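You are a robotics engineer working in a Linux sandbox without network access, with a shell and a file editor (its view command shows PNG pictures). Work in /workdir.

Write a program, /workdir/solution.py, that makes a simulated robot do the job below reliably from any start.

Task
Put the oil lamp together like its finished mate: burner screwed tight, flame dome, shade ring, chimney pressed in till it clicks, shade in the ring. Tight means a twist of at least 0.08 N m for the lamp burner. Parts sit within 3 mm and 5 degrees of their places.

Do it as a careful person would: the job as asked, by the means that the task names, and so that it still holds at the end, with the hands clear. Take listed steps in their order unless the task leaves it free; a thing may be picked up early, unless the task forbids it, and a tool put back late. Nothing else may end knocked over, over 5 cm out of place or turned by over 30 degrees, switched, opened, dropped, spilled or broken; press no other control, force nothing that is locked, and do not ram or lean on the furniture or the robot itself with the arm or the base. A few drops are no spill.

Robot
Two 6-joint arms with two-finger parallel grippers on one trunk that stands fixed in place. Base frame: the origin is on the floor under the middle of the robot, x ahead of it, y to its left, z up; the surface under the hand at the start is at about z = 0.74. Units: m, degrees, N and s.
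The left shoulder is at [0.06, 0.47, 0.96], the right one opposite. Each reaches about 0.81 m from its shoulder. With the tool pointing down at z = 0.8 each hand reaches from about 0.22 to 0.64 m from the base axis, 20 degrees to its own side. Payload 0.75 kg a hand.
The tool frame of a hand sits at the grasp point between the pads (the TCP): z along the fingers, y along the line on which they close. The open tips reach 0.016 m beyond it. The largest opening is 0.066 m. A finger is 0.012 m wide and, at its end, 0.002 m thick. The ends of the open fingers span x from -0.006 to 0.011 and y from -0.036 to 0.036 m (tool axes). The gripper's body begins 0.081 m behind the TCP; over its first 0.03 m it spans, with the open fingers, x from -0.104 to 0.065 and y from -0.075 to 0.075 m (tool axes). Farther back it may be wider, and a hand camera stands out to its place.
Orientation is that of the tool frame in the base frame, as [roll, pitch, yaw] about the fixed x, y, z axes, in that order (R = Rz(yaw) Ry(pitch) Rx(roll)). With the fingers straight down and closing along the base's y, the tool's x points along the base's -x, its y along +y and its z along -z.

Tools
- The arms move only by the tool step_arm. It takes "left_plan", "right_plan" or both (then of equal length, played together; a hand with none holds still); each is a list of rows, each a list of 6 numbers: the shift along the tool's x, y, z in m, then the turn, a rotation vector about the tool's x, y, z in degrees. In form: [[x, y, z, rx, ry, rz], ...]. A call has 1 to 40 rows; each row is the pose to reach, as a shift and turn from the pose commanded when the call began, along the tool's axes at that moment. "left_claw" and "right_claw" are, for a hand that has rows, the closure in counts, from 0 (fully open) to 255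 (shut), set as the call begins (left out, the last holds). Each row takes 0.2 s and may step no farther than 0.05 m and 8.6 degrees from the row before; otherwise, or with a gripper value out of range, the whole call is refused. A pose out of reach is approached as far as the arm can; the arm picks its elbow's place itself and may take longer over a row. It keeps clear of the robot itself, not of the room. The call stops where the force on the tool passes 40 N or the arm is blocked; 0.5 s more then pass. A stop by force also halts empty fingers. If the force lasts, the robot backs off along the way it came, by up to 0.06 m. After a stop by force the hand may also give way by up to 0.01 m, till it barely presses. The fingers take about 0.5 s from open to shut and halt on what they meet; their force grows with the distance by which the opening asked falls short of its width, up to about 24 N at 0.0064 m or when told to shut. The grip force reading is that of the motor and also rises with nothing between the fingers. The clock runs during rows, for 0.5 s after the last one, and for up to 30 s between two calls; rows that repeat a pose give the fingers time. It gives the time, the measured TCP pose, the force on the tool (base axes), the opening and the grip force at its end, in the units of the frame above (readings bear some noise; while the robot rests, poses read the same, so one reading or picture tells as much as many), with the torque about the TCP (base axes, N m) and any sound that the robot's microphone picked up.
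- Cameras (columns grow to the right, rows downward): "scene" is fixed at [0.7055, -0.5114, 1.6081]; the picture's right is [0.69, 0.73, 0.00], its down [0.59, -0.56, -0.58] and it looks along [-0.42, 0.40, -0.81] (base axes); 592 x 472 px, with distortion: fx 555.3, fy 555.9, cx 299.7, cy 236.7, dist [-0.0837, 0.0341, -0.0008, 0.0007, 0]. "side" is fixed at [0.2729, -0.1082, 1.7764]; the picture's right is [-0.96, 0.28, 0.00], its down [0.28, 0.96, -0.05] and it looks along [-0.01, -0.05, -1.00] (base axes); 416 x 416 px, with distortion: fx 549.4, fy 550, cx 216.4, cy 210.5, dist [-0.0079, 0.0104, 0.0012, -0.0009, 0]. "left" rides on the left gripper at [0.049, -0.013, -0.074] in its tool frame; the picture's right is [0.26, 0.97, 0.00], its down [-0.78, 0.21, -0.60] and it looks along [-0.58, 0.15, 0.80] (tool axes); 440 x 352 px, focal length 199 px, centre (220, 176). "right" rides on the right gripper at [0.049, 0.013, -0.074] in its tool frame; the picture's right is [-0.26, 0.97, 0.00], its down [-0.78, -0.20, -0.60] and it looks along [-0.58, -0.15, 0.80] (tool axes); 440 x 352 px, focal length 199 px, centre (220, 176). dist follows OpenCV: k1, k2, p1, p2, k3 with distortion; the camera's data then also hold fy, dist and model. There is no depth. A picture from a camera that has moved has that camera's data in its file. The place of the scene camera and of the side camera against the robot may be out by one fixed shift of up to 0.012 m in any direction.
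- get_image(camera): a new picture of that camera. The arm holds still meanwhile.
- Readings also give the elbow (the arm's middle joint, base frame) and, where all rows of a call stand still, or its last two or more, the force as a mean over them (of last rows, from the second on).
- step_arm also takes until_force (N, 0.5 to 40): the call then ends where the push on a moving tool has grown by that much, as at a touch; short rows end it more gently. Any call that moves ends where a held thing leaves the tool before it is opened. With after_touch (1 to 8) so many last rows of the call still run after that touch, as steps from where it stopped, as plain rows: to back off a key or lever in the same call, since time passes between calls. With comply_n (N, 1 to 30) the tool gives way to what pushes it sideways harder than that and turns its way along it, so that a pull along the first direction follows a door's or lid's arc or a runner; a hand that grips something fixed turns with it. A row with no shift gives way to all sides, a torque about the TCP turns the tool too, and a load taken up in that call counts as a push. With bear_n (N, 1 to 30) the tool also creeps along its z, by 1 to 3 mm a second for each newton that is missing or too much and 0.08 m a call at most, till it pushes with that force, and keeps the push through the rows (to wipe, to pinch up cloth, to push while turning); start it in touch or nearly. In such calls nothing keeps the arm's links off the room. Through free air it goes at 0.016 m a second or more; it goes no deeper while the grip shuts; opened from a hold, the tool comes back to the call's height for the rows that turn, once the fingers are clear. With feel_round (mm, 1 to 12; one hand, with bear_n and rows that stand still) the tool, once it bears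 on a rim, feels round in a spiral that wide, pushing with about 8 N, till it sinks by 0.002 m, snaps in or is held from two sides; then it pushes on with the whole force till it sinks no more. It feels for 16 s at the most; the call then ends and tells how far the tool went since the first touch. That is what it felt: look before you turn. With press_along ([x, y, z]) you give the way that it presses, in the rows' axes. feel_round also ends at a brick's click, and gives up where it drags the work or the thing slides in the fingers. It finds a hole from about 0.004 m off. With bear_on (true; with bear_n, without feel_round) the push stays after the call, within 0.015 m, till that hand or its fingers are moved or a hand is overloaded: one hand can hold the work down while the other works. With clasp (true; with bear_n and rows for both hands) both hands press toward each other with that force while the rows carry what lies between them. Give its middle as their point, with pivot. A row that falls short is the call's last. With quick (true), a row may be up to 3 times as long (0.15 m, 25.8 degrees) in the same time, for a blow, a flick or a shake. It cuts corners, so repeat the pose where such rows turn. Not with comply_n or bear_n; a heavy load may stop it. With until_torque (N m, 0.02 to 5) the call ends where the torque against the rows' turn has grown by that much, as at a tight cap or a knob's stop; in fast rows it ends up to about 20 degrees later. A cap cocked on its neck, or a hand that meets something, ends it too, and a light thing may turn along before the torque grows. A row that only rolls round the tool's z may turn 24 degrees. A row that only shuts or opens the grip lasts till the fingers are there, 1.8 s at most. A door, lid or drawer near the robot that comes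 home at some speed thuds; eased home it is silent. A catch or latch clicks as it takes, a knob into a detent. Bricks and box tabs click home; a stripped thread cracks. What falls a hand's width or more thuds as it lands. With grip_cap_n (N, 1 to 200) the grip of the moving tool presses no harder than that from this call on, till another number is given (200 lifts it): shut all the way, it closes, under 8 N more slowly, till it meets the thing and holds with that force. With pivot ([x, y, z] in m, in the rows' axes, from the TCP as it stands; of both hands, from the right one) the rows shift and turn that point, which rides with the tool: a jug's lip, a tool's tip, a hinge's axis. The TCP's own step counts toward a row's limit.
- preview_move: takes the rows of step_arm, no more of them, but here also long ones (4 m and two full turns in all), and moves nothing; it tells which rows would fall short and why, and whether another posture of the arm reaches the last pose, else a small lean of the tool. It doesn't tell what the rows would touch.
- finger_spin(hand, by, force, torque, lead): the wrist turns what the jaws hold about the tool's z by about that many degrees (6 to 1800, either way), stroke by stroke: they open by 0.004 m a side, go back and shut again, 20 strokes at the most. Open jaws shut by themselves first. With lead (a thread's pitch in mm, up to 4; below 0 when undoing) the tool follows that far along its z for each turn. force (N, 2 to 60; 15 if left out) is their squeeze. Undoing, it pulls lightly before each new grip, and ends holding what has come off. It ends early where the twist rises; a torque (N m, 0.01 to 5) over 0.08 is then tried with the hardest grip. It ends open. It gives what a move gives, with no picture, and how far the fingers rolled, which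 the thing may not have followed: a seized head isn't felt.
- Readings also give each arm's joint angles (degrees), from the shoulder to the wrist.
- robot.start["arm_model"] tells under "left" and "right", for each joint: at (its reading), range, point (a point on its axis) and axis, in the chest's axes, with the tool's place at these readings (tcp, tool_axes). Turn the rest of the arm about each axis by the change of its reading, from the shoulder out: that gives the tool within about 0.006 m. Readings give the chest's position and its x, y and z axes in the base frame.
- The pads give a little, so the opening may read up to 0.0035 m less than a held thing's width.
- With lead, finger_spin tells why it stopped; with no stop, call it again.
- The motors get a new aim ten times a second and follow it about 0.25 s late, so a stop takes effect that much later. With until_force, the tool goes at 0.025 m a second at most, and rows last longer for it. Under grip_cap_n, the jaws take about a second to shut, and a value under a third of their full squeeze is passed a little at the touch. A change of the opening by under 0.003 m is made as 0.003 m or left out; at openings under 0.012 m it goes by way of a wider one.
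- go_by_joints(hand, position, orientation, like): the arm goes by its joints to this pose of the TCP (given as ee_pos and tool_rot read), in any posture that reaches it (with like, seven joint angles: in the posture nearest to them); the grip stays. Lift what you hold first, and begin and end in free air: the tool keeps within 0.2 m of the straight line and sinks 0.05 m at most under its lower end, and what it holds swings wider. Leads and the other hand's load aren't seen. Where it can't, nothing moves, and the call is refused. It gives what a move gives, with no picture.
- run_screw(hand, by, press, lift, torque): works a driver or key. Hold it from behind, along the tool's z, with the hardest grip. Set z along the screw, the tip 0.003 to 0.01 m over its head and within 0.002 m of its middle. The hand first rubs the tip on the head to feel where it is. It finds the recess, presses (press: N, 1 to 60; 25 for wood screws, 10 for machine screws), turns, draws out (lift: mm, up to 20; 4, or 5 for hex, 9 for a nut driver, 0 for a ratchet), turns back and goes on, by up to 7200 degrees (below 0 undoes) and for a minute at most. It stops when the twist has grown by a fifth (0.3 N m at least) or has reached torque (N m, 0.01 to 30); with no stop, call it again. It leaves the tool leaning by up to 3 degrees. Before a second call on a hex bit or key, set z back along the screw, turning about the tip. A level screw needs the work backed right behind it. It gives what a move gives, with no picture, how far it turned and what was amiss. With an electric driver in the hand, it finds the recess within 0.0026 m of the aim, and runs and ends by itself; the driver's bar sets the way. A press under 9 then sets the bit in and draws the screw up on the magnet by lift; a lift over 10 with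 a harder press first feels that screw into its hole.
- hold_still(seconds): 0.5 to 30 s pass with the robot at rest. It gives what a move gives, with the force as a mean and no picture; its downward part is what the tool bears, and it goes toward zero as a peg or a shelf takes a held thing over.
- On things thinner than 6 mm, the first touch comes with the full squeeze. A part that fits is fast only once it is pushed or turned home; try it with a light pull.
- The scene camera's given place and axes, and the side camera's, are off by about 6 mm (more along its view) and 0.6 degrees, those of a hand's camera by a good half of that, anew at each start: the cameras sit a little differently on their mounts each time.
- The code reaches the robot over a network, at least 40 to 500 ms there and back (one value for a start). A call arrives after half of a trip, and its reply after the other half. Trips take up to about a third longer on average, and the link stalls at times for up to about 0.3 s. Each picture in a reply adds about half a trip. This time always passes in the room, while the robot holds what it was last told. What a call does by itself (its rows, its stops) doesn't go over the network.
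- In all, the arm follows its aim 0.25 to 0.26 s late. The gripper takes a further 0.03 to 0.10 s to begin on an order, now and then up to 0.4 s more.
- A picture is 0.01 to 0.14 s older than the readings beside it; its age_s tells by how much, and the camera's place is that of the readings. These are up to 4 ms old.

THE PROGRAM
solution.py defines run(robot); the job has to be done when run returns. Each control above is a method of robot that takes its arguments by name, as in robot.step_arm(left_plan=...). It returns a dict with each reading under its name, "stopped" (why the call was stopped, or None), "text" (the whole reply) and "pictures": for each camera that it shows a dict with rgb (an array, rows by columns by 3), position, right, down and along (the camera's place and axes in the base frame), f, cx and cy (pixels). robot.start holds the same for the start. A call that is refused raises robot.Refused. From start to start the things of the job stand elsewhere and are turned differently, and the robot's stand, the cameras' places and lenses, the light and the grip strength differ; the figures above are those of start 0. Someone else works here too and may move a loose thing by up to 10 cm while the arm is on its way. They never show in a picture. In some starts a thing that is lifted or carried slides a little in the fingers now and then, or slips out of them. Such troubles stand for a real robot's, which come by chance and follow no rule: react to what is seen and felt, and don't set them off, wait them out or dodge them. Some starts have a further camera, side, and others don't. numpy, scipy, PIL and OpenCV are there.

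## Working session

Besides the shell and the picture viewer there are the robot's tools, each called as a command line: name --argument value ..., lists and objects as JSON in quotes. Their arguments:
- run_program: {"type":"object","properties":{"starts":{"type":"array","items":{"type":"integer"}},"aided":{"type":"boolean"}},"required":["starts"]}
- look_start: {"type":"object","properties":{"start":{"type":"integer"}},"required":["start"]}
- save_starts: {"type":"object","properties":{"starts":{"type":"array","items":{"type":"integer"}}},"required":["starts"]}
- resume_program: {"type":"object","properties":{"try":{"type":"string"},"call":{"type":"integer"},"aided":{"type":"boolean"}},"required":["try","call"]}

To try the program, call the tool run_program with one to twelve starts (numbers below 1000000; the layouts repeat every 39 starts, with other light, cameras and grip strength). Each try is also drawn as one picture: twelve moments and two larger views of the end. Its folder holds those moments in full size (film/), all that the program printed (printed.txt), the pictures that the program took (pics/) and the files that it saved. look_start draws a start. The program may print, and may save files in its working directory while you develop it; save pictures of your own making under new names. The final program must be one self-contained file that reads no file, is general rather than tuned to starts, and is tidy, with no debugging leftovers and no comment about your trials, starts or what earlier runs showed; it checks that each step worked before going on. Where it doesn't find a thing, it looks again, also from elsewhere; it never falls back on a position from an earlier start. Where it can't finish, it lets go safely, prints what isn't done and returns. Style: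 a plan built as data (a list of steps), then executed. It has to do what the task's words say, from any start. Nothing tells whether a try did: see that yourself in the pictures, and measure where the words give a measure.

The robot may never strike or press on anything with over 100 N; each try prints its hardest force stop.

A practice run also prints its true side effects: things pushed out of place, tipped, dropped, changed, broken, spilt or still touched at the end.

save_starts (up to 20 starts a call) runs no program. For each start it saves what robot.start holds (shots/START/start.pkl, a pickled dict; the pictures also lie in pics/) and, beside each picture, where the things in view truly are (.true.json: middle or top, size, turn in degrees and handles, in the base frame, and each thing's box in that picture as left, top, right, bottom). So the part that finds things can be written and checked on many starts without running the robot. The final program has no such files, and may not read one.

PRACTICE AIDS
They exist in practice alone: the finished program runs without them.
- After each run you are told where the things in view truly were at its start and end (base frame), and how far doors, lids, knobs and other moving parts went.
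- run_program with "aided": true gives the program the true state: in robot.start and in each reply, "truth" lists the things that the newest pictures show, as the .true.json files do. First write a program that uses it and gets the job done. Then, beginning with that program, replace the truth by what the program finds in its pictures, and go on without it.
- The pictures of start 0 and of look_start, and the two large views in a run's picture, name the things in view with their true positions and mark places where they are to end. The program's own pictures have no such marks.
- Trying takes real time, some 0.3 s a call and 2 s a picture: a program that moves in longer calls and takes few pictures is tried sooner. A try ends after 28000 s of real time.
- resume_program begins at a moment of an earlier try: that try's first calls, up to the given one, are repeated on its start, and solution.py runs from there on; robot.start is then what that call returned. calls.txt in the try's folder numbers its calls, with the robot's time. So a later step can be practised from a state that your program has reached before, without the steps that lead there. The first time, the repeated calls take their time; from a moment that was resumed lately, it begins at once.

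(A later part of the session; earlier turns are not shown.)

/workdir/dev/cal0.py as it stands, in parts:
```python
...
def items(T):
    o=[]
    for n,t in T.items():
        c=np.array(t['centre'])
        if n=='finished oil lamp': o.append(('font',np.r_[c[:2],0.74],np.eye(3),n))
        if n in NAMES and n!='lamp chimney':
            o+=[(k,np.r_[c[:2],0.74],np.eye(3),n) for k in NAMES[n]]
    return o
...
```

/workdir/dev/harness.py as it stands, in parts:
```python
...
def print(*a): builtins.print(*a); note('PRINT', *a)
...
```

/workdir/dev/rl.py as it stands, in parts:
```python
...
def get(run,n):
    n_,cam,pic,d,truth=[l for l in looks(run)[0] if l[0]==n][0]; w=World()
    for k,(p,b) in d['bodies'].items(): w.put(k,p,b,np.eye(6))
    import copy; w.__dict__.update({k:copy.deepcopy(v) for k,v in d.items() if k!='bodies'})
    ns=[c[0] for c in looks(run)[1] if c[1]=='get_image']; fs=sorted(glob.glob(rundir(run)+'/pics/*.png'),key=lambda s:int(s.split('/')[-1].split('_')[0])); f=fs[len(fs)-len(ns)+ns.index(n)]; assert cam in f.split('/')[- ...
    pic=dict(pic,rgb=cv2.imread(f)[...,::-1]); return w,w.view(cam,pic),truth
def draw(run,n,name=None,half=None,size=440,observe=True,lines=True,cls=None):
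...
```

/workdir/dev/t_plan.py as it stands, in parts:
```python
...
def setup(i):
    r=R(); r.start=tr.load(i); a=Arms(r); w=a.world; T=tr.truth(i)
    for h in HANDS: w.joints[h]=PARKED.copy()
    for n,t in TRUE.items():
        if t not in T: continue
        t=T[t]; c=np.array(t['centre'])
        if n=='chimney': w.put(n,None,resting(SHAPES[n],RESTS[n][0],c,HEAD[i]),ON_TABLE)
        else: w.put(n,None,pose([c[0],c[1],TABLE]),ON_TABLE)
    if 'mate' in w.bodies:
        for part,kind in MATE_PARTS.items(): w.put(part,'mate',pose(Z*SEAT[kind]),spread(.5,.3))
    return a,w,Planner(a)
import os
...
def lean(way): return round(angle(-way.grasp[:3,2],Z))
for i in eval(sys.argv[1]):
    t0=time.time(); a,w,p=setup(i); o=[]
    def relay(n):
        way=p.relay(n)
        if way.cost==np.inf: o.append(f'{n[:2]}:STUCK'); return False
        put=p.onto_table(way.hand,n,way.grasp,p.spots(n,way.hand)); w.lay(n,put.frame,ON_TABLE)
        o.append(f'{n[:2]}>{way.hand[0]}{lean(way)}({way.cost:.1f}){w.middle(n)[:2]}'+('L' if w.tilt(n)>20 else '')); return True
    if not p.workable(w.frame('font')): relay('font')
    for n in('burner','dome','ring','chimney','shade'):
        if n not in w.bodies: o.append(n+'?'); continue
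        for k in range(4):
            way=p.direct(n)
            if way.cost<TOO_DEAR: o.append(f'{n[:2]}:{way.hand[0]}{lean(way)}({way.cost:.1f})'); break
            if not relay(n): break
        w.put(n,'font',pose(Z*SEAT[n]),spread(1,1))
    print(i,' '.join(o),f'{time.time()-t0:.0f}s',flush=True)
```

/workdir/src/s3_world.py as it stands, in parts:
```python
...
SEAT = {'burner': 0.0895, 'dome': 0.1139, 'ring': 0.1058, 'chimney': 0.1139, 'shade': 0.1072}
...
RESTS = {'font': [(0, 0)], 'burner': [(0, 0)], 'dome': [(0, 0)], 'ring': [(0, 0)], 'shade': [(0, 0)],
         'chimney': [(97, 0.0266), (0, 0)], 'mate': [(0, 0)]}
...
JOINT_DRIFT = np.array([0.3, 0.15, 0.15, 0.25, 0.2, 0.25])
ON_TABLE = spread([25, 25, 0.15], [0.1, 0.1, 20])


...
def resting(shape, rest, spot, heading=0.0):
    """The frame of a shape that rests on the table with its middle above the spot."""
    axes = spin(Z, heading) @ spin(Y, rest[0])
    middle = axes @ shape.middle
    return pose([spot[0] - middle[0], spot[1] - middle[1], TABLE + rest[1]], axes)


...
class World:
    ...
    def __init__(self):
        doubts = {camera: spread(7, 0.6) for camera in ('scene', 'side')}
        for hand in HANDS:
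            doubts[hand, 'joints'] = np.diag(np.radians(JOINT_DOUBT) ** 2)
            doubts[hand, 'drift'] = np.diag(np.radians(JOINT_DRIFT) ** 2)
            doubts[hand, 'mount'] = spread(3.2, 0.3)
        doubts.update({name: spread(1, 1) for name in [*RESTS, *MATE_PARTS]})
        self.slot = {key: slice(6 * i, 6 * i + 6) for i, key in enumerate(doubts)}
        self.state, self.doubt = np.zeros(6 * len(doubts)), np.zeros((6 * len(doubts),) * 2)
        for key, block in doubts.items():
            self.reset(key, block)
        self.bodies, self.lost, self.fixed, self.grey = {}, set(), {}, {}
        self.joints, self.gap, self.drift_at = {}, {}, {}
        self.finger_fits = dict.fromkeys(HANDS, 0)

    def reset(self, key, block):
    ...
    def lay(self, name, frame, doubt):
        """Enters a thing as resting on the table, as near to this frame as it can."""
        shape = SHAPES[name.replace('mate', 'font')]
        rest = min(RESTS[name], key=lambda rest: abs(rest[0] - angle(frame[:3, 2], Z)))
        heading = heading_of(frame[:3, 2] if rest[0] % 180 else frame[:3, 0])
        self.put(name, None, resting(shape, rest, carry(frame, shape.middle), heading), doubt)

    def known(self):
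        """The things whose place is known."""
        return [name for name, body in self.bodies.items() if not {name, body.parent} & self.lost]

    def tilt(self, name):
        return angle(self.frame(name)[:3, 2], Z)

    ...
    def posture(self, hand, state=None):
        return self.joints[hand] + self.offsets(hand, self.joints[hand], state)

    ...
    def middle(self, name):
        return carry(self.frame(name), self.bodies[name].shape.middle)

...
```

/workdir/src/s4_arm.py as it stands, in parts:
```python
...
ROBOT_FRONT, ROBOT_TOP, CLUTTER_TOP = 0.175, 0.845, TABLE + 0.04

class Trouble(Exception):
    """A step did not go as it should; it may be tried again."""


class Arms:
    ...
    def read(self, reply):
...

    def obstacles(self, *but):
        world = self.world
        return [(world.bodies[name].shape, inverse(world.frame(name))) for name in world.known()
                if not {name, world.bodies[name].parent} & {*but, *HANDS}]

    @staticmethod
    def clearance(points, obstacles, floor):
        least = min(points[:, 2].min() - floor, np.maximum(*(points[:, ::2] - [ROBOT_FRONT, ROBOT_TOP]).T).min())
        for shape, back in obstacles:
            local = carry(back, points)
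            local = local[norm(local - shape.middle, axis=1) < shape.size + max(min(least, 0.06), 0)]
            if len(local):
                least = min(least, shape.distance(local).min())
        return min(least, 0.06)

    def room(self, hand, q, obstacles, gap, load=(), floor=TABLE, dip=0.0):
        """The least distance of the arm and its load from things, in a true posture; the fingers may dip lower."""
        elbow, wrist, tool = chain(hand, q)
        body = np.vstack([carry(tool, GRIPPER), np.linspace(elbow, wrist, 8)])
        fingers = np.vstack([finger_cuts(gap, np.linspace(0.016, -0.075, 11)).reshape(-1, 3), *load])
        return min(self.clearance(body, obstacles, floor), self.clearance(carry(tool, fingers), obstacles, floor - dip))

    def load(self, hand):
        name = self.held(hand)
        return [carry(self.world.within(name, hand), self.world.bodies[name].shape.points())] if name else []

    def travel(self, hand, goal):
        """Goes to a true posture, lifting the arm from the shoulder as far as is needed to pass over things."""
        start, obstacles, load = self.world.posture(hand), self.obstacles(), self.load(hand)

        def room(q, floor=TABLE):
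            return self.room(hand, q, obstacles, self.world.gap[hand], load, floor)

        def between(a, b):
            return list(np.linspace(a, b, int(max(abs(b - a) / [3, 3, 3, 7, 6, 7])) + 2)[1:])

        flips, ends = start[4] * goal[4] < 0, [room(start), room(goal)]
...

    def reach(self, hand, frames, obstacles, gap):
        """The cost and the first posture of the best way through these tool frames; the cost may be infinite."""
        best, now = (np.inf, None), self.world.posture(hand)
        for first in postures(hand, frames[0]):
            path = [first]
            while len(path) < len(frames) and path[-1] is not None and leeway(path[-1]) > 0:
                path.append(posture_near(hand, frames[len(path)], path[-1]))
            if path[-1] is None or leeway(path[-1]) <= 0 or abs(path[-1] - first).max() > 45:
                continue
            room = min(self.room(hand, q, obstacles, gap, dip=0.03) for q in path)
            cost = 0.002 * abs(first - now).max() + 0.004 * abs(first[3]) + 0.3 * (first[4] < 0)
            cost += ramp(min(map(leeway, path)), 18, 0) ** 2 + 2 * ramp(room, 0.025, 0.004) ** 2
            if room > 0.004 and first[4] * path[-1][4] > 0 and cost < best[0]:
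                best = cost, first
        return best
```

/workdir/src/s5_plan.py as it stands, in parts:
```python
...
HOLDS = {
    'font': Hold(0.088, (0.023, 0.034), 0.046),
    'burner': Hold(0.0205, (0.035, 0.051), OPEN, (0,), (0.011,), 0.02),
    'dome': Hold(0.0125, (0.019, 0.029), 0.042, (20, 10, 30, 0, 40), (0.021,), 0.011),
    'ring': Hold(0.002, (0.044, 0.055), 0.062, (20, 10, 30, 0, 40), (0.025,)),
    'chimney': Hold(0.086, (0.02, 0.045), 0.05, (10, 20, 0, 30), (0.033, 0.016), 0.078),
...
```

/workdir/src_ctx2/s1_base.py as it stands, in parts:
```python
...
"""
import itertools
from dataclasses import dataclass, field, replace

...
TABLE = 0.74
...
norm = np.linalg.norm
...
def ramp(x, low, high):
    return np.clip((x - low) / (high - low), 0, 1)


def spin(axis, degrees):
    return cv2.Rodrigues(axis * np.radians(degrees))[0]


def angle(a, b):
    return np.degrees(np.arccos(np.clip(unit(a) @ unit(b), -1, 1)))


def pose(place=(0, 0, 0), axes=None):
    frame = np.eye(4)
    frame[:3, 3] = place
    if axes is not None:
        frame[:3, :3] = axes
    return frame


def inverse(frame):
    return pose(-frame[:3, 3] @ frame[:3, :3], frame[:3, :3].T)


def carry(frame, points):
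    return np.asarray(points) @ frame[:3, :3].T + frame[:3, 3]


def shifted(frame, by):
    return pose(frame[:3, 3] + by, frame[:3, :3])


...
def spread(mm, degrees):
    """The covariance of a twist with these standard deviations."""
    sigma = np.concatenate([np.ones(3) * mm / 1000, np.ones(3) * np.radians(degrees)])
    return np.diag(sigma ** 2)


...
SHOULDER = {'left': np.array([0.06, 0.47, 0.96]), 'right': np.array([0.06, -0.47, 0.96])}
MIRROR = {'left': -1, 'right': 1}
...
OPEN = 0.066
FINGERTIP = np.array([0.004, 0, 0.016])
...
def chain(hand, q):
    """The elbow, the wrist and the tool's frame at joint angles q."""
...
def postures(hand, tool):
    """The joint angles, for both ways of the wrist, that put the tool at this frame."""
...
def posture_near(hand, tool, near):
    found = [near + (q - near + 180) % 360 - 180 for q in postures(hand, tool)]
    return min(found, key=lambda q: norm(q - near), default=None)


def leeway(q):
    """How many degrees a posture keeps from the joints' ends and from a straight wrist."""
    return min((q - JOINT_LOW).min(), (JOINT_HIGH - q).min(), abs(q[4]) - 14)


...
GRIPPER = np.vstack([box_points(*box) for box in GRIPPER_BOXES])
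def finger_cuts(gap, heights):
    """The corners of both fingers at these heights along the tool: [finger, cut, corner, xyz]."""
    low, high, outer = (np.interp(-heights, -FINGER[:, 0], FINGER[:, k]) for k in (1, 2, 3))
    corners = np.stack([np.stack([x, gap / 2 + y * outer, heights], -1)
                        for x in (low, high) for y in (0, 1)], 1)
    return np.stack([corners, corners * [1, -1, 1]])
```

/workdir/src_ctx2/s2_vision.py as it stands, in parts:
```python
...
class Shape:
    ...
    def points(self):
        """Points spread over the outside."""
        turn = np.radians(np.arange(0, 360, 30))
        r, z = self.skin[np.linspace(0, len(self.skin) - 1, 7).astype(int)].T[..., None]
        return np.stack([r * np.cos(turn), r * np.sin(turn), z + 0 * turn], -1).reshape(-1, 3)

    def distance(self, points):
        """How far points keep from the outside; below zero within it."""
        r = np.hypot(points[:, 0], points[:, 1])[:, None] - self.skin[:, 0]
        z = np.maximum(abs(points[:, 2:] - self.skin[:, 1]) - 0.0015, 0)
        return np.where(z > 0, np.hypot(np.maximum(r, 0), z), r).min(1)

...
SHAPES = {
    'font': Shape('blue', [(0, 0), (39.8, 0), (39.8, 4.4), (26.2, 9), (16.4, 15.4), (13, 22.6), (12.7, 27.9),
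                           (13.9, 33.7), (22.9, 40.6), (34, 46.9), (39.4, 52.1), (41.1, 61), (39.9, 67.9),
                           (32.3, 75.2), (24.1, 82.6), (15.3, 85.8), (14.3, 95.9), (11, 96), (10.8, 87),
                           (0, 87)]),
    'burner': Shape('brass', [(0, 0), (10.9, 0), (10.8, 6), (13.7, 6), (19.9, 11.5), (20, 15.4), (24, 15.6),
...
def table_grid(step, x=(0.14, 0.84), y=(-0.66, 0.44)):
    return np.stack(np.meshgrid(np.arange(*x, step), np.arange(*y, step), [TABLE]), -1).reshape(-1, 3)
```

View /workdir/out/g.png

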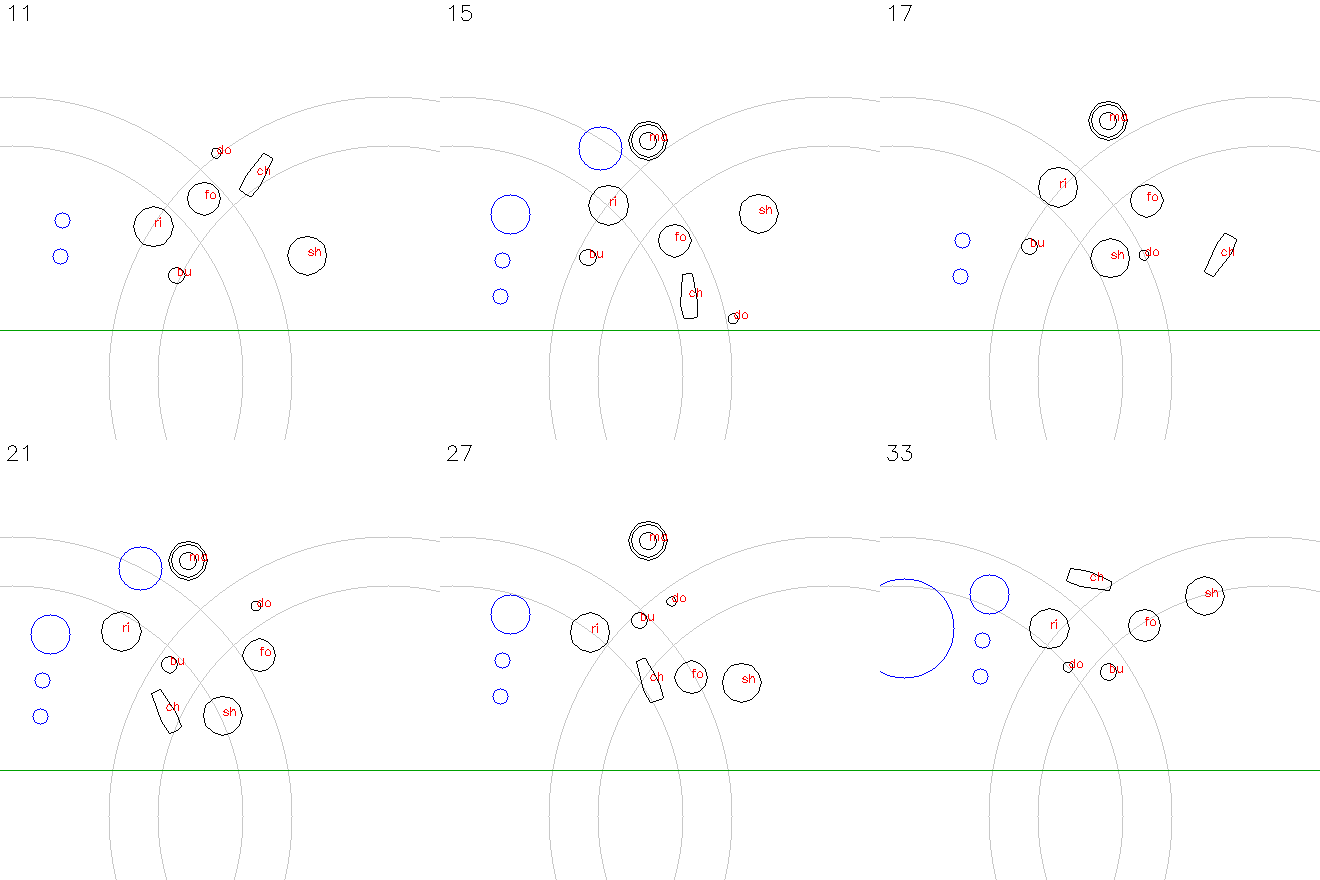

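```bash
cd /workdir; python3 - <<'EOF'
p='src/s4_arm.py'; s=open(p).read()
i=s.index("    def reach(")
s=s[:i].rstrip()+'\n'
open(p,'w').write(s)
p='src/s3_world.py'; s=open(p).read()
s=s.replace("""    def tilt(self, name):""","""    def supposing(self, seated=(), gone=()):
        \"\"\"A copy of the world with some parts on the lamp and some things out of the way.\"\"\"
        world = copy.copy(self)
        world.bodies, world.lost = dict(self.bodies), self.lost | set(gone)
        world.state, world.doubt = self.state.copy(), self.doubt.copy()
        for name in seated:
            world.put(name, 'font', pose(Z * SEAT[name]), ON_SEAT)
        return world

    def obstacles(self, *but):
        \"\"\"The things that stand about, but for these and what sits on them: (shape, inverse frame).\"\"\"
        return [(self.bodies[name].shape, inverse(self.frame(name))) for name in self.known()
                if not {name, self.bodies[name].parent} & {*but, *HANDS}]

    def tilt(self, name):""")
s=s.replace("ON_TABLE = spread([25, 25, 0.15], [0.1, 0.1, 20])","ON_TABLE = spread([25, 25, 0.15], [0.1, 0.1, 20])\nON_SEAT = spread(0.6, 0.7)")
open(p,'w').write(s)
p='src/s1_base.py'; s=open(p).read()
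s=s.replace("import itertools\nfrom dataclasses import dataclass, field, replace","import copy\nimport itertools\nfrom dataclasses import dataclass, replace")
open(p,'w').write(s)
p='src/s4_arm.py'; s=open(p).read()
i=s.index("    def obstacles("); j=s.index("    def load(")
s=s[:i]+s[j:]
s=s.replace("""class Trouble(Exception):""",'''def clearance(points, obstacles, floor):
    """How far points keep from the floor, the robot's stand and the obstacles, up to 0.06 m."""
    least = min(points[:, 2].min() - floor, np.maximum(*(points[:, ::2] - [ROBOT_FRONT, ROBOT_TOP]).T).min(), 0.06)
    for shape, back in obstacles:
        local = carry(back, points)
        local = local[norm(local - shape.middle, axis=1) < shape.size + max(least, 0)]
        if len(local):
            least = min(least, shape.distance(local).min())
    return least


def room_at(hand, q, obstacles, gap, load=(), floor=TABLE, dip=0.0):
    """The clearance of an arm and its load in a true posture; the fingers may dip below the floor."""
    elbow, wrist, tool = chain(hand, q)
    body = np.vstack([carry(tool, GRIPPER), np.linspace(elbow, wrist, 8)])
    fingers = np.vstack([finger_cuts(gap, np.linspace(0.016, -0.075, 11)).reshape(-1, 3), *load])
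    return min(clearance(body, obstacles, floor), clearance(carry(tool, fingers), obstacles, floor - dip))


class Trouble(Exception):''')
s=s.replace("self.obstacles(), self.load(hand)","self.world.obstacles(), self.load(hand)").replace("return self.room(hand, q, obstacles,","return room_at(hand, q, obstacles,")
open(p,'w').write(s)

p='src/s5_plan.py'; s=open(p).read()
i=s.index("LEANS = ")
s=s[:i]+'''PARTS = tuple(SEAT)
LEANS = (10, 20, 0, 30, 40, 50)
SLANTS = (30, 20, 38, 10, 0, -15, -30)
TURNS = range(0, 360, 15)
TOO_DEAR = 2.0


@dataclass
class Way:
    """A way to take or to put a part: the tool's frame in the part's, the part's frame, the posture above it."""
    cost: float = np.inf
    hand: str = None
    grasp: np.ndarray = None
    frame: np.ndarray = None
    posture: np.ndarray = None

    def plus(self, cost):
        return replace(self, cost=self.cost + cost)


def cheapest(ways):
    return min(ways, key=lambda way: way.cost, default=Way())


def upright_grasp(name, lean, turn):
    axes = spin(Z, turn) @ spin(Y, 180 - lean)
    return pose(Z * (HOLDS[name].height + 0.003 * np.sin(np.radians(lean))) - axes @ FINGERTIP, axes)


def lying_grasps(name, lean, roll=0):
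    """The tool's two frames across a lying part, rolled about its axis from straight above."""
    both = (spin(Z, roll + 90 - 90 * way) @ spin(Y, 180 - way * lean) for way in (1, -1))
    return [pose(Z * HOLDS[name].waist - axes @ (FINGERTIP - Z * (0.004 if roll else 0.007)), axes) for axes in both]


def turned(frame):
    return [frame @ pose(axes=spin(Z, turn)) for turn in TURNS]


class Planner:
    """Weighs the ways in which the arms can take the parts and put them somewhere."""

    def __init__(self, world):
        self.world = world

    def best(self, hand, name, pairs, rise, obstacles, roll=0):
        """The best of these (frame, grasp) pairs to come down to from so far above, with the wrist near a roll."""
        now, options, best = self.world.posture(hand), [], Way()
        for frame, grasp in pairs:
            for first in postures(hand, shifted(frame @ grasp, Z * rise)):
                last = posture_near(hand, frame @ grasp, first) if leeway(first) > 0 else None
                if last is not None and leeway(last) > 0 and first[4] * last[4] > 0 and abs(last - first).max() < 45:
                    cost = 0.002 * (abs(first - now).max() + abs(first[5] - roll)) + 0.004 * abs(first[3])
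                    cost += 0.3 * (first[4] < 0) + ramp(min(leeway(first), leeway(last)), 18, 0) ** 2
                    options.append((Way(cost, hand, grasp, frame, first), last))
        for way, last in sorted(options, key=lambda option: option[0].cost):
            if way.cost < best.cost:
                room = min(room_at(hand, q, obstacles, HOLDS[name].opening, dip=0.03)
                           for q in np.linspace(way.posture, last, 3))
                best = cheapest([best, way.plus(2 * ramp(room, 0.025, 0.004) ** 2 if room > 0.004 else np.inf)])
        return best

    def take(self, hand, name, frame, grasps):
        return self.best(hand, name, [(frame, grasp) for grasp in grasps], 0.065, self.world.obstacles(name))

    def take_upright(self, hand, name, frame, lean):
        turns = range(30, 360, 60) if name == 'ring' and self.world.spokes_known else TURNS
        return self.take(hand, name, frame, [upright_grasp(name, lean, turn) for turn in turns])

    def takes(self, hand, name):
        """The ways in which a hand can take a part from where it is, the best first."""
        frame, tilt = self.world.frame(name), self.world.tilt(name)
        if tilt < 20:
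            ways = [self.take_upright(hand, name, frame, lean).plus(0.15 * rank) for rank, lean in enumerate(LEANS)]
        else:
            ways = [self.take(hand, name, frame, [grasp]).plus(0.15 * rank + abs(roll) / 20)
                    for rank, slant in enumerate(SLANTS) for roll in (0, 15, -15, 28, -28, 40, -40)
                    for grasp in lying_grasps(name, tilt - slant, roll)]
        return sorted((way for way in ways if way.cost < np.inf), key=lambda way: way.cost)

    def onto_lamp(self, hand, name, grasp, font):
        return self.best(hand, name, [(seat, grasp) for seat in turned(font @ pose(Z * SEAT[name]))],
                         HOLDS[name].rises[0] + 0.025, self.world.obstacles(name, 'font'),
                         -150 * MIRROR[hand] if name == 'burner' else 0)

    def servers(self, name, font):
        """The cost of putting a part on the lamp, for each hand and lean with which it can be done."""
        costs = {(hand, lean): self.onto_lamp(hand, name, upright_grasp(name, lean, 0), font).cost + 0.2 * rank
                 for hand in HANDS for rank, lean in enumerate(HOLDS[name].leans)}
        return {key: cost for key, cost in costs.items() if cost < TOO_DEAR}

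    def workable(self, font):
        """Whether the lamp can be put together with the font at this frame, the wrist turning all round."""
        obstacles = self.world.obstacles('font', 'burner')
        tools = [seat @ upright_grasp('burner', 0, 0) for seat in turned(font @ pose(Z * SEAT['burner']))]
        return any(cost < 0.9 and all(room_at(hand, q, obstacles, OPEN) > 0.012
                                      for tool in tools for q in postures(hand, tool)[:1])
                   for (hand, _), cost in self.servers('burner', font).items()) and bool(self.servers('shade', font))

    def direct(self, name, frame, servers):
        """The best way to take a standing part such that the same hand can put it on the lamp."""
        best = Way()
        for (hand, lean), cost in sorted(servers.items(), key=lambda item: item[1]):
            if cost < best.cost and angle(frame[:3, 2], Z) < 20:
                best = cheapest([best, self.take_upright(hand, name, frame, lean).plus(cost)])
        return best

    def places(self, hand, name, shun=None):
        """Free places from which a part can go on to the lamp, each as its cost and its frames, the best first."""
        world, shape, here = self.world, SHAPES[name], self.world.middle(name)
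        servers = {} if name == 'font' else self.servers(name, world.frame('font'))
        others = [(world.middle(other), world.bodies[other].shape.size) for other in world.known()
                  if name not in (other, world.bodies[other].parent)]
        spots, places = [], []
        for spot in table_grid(0.03, (0.25, 0.56), (-0.42, 0.13)):
            room = min((norm((at - spot)[:2]) - size for at, size in others), default=1) - shape.radius
            far = {side: max(abs(norm((spot - SHOULDER[side])[:2]) - 0.42) - 0.05, 0) / 0.18 for side in HANDS}
            cost = 2 * ramp(room, 0.08, 0.02) ** 2 + ramp(spot[0], 0.32, 0.22) + norm((here - spot)[:2])
            cost += far[hand] ** 2 + min((far[side] ** 2 for side, _ in servers), default=0)
            if room > 0.02 and (shun is None or norm((shun - spot)[:2]) > 0.16):
                spots.append((cost, spot))
        for cost, spot in sorted(spots, key=lambda entry: entry[0])[:14]:
            for rest in RESTS[name]:
                frames = [resting(shape, rest, spot, turn) for turn in TURNS]
                if rest[0]:
                    grasps = lying_grasps(name, rest[0] - SLANTS[0])
                    places.append((cost + 4, [f for f in frames if self.take(hand, name, f, grasps).cost < 0.7]))
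                elif name == 'font':
                    places += [(cost, frames)] if len(places) < 4 and self.workable(frames[0]) else []
                else:
                    onward = self.direct(name, frames[0], servers).cost
                    places += [(cost + onward, frames)] if onward < TOO_DEAR - 0.4 else []
        return sorted(places, key=lambda place: place[0])

    def onto_table(self, hand, name, grasp, places):
        best, obstacles = Way(), self.world.obstacles(name)
        for cost, frames in places:
            if cost < best.cost:
                way = self.best(hand, name, [(frame, grasp) for frame in frames], 0.04, obstacles)
                best = cheapest([best, way.plus(cost)])
        return best

    def relay(self, name, shun=None):
        """The best way to take a part in order to set it down where it is handier."""
        best = Way()
        for hand in HANDS:
            takes = self.takes(hand, name)[:10]
            places = self.places(hand, name, shun) if takes else []
            for way in takes:
                if places and way.cost + places[0][0] < best.cost:
                    best = cheapest([best, way.plus(self.onto_table(hand, name, way.grasp, places).cost)])
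        return best

    def route(self, name):
        """The way to take a part, and whether it can go straight onto the lamp then."""
        way = self.direct(name, self.world.frame(name), self.servers(name, self.world.frame('font')))
        relay = self.relay(name) if way.cost > TOO_DEAR else Way()
        return (relay, False) if relay.cost < way.cost + 1 else (way, True)

    def blocker(self, name):
        """A loose part without which there would be a way for this one."""
        return next((other for other in PARTS[PARTS.index(name) + 1:] if other in self.world.known()
                     and Planner(self.world.supposing(gone=[other])).route(name)[0].cost < np.inf), None)

    def crowded(self):
        """Whether the lamp, as it grows, would keep the hands from a part that they can take otherwise."""
        def free(name, **change):
            planner = Planner(self.world.supposing(PARTS[:PARTS.index(name)], **change))
            return any(way.cost < TOO_DEAR for hand in HANDS for way in planner.takes(hand, name))

        return any(not free(name) and free(name, gone=['font']) for name in PARTS if name in self.world.known())
'''
open(p,'w').write(s)
p='src/s3_world.py'; s=open(p).read()
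s=s.replace("        self.finger_fits = dict.fromkeys(HANDS, 0)\n","        self.finger_fits, self.spokes_known = dict.fromkeys(HANDS, 0), False\n")
open(p,'w').write(s)
p='dev/t_plan.py'; s=open(p).read()
s=s.replace("Planner(a)","Planner(w)")
i=s.index("for i in eval")
s=s[:i]+'''for i in eval(sys.argv[1]):
    t0=time.time(); a,w,p=setup(i); o=[]
    def move(n,way,shun=None):
        if way.cost==np.inf: o.append(f'{n[:2]}:STUCK'); return False
        put=p.onto_table(way.hand,n,way.grasp,p.places(way.hand,n,shun)); w.lay(n,put.frame,ON_TABLE)
        o.append(f'{n[:2]}>{way.hand[0]}{lean(way)}({way.cost:.1f}){w.middle(n)[:2]}'+('L' if w.tilt(n)>20 else '')); return True
    if not p.workable(w.frame('font')) or p.crowded(): move('font',p.relay('font'))
    for n in('burner','dome','ring','chimney','shade'):
        if n not in w.bodies: o.append(n+'?'); continue
        for k in range(4):
            way,straight=p.route(n)
            if way.cost==np.inf:
                b=p.blocker(n)
                if b is None or not move(b,p.relay(b,w.middle(b)),w.middle(b)): o.append(n+':STUCK'); break
            elif straight: o.append(f'{n[:2]}:{way.hand[0]}{lean(way)}({way.cost:.1f})'); break
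            else: move(n,way)
        w.put(n,'font',pose(Z*SEAT[n]),spread(1,1))
    print(i,' '.join(o),f'{time.time()-t0:.0f}s',flush=True)
'''
open(p,'w').write(s)
EOF
cd dev; (python3 t_plan.py "range(0,20)" > ../out/p1.txt 2>&1 & python3 t_plan.py "range(20,39)" > ../out/p2.txt 2>&1; wait); cat ../out/p1.txt ../out/p2.txt | sed 's/\[ */[/g; s/  */ /g'
```

```text
0 bu:r0(0.4) do:r20(0.6) ri:r20(0.8) ch>r67(1.5)[0.34 -0.09] ch:r10(0.3) sh:r20(0.4) 5s
1 bu:r0(0.5) do:r20(0.5) ri>l20(1.7)[0.34 0.06] ri:r20(0.4) ch>r97(6.3)[0.52 -0.42]L ch>r67(1.6)[0.52 -0.42] ch:r10(0.3) sh:r20(0.5) 10s
2 bu:r0(0.6) do:r20(0.8) ri:l20(0.6) ch>r67(1.8)[0.34 -0.27] ch:r10(0.2) sh:r20(0.3) 8s
3 bu:r0(0.5) do:r10(0.4) ri:r20(1.1) ch>r77(2.6)[0.4 -0.15] ch:r10(0.2) sh:r20(0.6) 6s
4 bu:r0(0.8) do:r20(0.5) ri>l40(5.0)[0.34 -0. ] ri:r20(0.3) ch>r67(1.8)[0.4 -0.39] ch:r10(0.3) sh:r20(0.5) 6s
5 bu>r30(3.3)[0.55 -0.42] bu:r0(0.5) do:l40(1.9) ri>l10(0.9)[0.34 0.06] ri:r20(0.4) ch>r112(5.5)[0.49 -0.36]L ch>r67(1.5)[0.49 -0.36] ch:r10(0.3) sh:r20(0.5) 10s
6 bu:r0(0.4) do:r20(0.7) ri:r20(0.3) ch>r77(2.2)[0.4 -0.12] ch:r10(0.3) sh:r20(0.4) 7s
7 bu>r20(1.6)[0.52 -0.42] bu:r0(0.5) do:r20(0.6) ri:r20(0.4) ch>l67(1.8)[0.34 -0. ] ch:r10(0.3) sh:r20(0.6) 5s
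8 bu:r0(0.5) do:r10(0.6) ri:l20(0.4) ch>l67(4.0)[0.4 0.12] ch:l20(0.5) sh:r20(0.6) 7s
9 bu:r0(1.4) do:r10(0.8) ri:l20(0.7) ch>r77(2.9)[0.52 -0.36] ch:r10(0.3) sh:r20(0.5) 6s
10 bu:r0(1.1) do:l20(0.3) ri:l20(0.6) ch>r87(5.0)[0.43 -0.27]L ch>r67(1.4)[0.43 -0.27] ch:r10(0.3) sh:r20(0.6) 11s
11 fo>r20(0.7)[0.37 -0.09] bu:r0(1.3) ch>r97(6.5)[0.49 -0.39]L do>r40(3.1)[0.52 -0.21] do:r20(0.3) ri:l20(0.5) ch>r67(1.5)[0.49 -0.36] ch:r10(0.3) sh:r20(0.5) 8s
12 fo>r10(0.6)[0.37 -0.3 ] bu:r0(0.5) do:r30(1.5) ri>l20(1.6)[0.34 -0. ] ri:r20(0.4) ch>r67(2.4)[0.43 -0.15] ch:r10(0.2) sh:r30(0.8) 8s
13 bu:r0(0.9) do:r10(0.5) ri:r30(1.9) ch>r67(2.6)[0.55 -0.3 ] ch:r10(0.3) sh:r20(0.5) 8s
14 bu>l10(1.4)[0.31 -0. ] bu:r0(0.5) do:r10(0.5) ri:r20(0.4) ch>r77(3.1)[0.52 -0.33] ch:r10(0.2) sh:r30(0.7) 7s
15 fo>r10(0.4)[0.43 -0.12] bu>l10(1.5)[0.31 0.03] bu:r0(0.7) do:r20(0.9) ri>l10(1.0)[0.34 0.06] ri:r20(0.4) ch>r97(7.2)[0.31 -0.24]L ch>r67(1.7)[0.31 -0.24] ch:r10(0.2) sh:r20(0.4) 17s
16 bu:r0(0.5) do:r20(1.2) ri>l10(2.2)[0.28 0.06] ri:r20(0.4) ch>r67(1.9)[0.4 -0.36] ch:r10(0.2) sh:r20(0.5) 9s
17 bu>l10(2.2)[0.28 0.06] bu:r0(0.9) do:r20(0.6) ri>l20(2.7)[0.31 0.09] ri:r20(0.5) ch>r67(1.8)[0.4 -0.36] ch:r10(0.3) sh:r20(0.3) 8s
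18 bu:r0(0.7) do:r20(0.6) ri:r20(0.4) ch>r67(1.5)[0.52 -0.42] ch:r10(0.3) sh:r20(0.4) 4s
19 bu>r10(1.8)[0.28 -0.03] bu:l0(0.6) do:r30(1.6) ri:l20(0.8) ch>r127(6.2)[0.46 -0.21]L ch>r67(2.2)[0.46 -0.21] ch:r30(1.2) sh:r30(1.2) 7s
20 bu:r0(0.4) do:l20(0.6) ri:l20(0.4) ch>r67(2.4)[0.43 -0.24] ch:r10(0.3) sh:r20(0.6) 6s
21 bu>r30(2.4)[0.52 -0.33] bu:r0(0.5) do:r20(1.0) ri>l20(3.9)[0.46 0.03] ri:r20(0.9) ch>l67(2.4)[0.34 0.09] ch:r20(0.5) sh:r20(0.3) 8s
22 bu:r0(0.4) do:r20(0.4) ri:r20(0.6) ch>r77(2.2)[0.49 -0.24] ch:r10(0.3) sh:r20(0.6) 7s
23 bu>r20(3.0)[0.28 -0.06] bu:l0(0.9) do:r20(0.7) ri:l20(1.2) ch>r67(1.6)[0.52 -0.33] ch:r20(0.5) sh:r30(0.8) 5s
24 bu>l10(1.3)[0.31 -0. ] bu:r0(0.5) do:r20(0.3) ri:l30(1.9) ch>r67(2.9)[0.52 -0.18] ch:r10(0.3) sh:r20(0.4) 7s
25 bu:r0(1.5) do:r20(0.6) ri:l30(1.0) ch>r67(1.8)[0.34 -0.18] ch:r10(0.3) sh:r20(0.6) 8s
26 bu:r0(0.9) do:r20(0.5) ri:l30(1.0) ch>r112(5.3)[0.4 -0.39]L ch>r67(1.4)[0.43 -0.39] ch:r10(0.2) sh:r20(0.4) 9s
27 bu>r30(2.5)[0.52 -0.36] bu:r0(0.5) do:r30(1.3) ri:l30(1.4) ch>l67(3.7)[0.34 0.03] ch:r10(0.3) sh:r20(0.5) 7s
28 bu:r0(1.0) do:r20(0.7) ri:r20(0.4) ch>r67(1.6)[0.34 -0.06] ch:r10(0.3) sh:r20(0.6) 6s
29 bu:r0(0.5) do:r20(0.7) ri:r30(1.3) ch>r67(1.4)[0.49 -0.42] ch:r10(0.3) sh:r20(0.5) 5s
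30 bu>r20(2.0)[0.52 -0.33] bu:r0(0.5) do:r20(0.6) ri:r20(0.4) ch>r97(5.4)[0.49 -0.33]L ch>r67(1.5)[0.49 -0.39] ch:r10(0.3) sh:r20(0.6) 13s
31 fo>r20(0.8)[0.49 -0.36] bu:r0(0.4) do:r20(0.4) ri>l10(2.9)[0.28 0.12] ri:r20(0.8) ch>r67(1.6)[0.4 -0.12] ch:r10(0.2) sh:r20(0.3) 8s
32 fo>l30(1.9)[0.31 -0.03] bu:l0(0.5) do:r20(0.4) ri:l20(0.3) ch>r127(6.1)[0.52 -0.39]L ch>r67(1.5)[0.52 -0.39] ch:r10(0.3) sh:r20(0.3) 7s
33 bu:r0(0.5) do:r20(0.5) ri>l20(1.5)[0.34 -0. ] ri:r20(0.3) chimney:STUCK sh:r20(0.3) 1s
34 bu:r0(1.1) do:r10(0.6) ri>l20(1.4)[0.34 0.06] ri:r20(0.4) ch>r67(1.4)[0.37 -0.3 ] ch:r10(0.2) sh:r20(0.3) 7s
35 bu:r0(0.6) do:r20(0.7) ri:r20(0.3) ch>r67(1.6)[0.46 -0.24] ch:r20(0.5) sh:r20(0.6) 6s
36 bu:r0(0.8) do:r20(0.5) ri>l20(1.4)[0.34 0.06] ri:r20(0.4) ch>r67(1.8)[0.49 -0.24] ch:r10(0.2) sh:r20(0.5) 7s
37 bu:r0(0.4) do:r20(0.8) ri:r20(0.5) ch>r77(3.1)[0.55 -0.42] ch:r10(0.3) sh:r20(0.5) 7s
38 bu:r0(0.5) do:r20(0.6) ri:r30(1.2) ch>r97(5.2)[0.46 -0.36]L ch>r67(1.5)[0.52 -0.36] ch:r10(0.3) sh:r20(0.6) 12s
```

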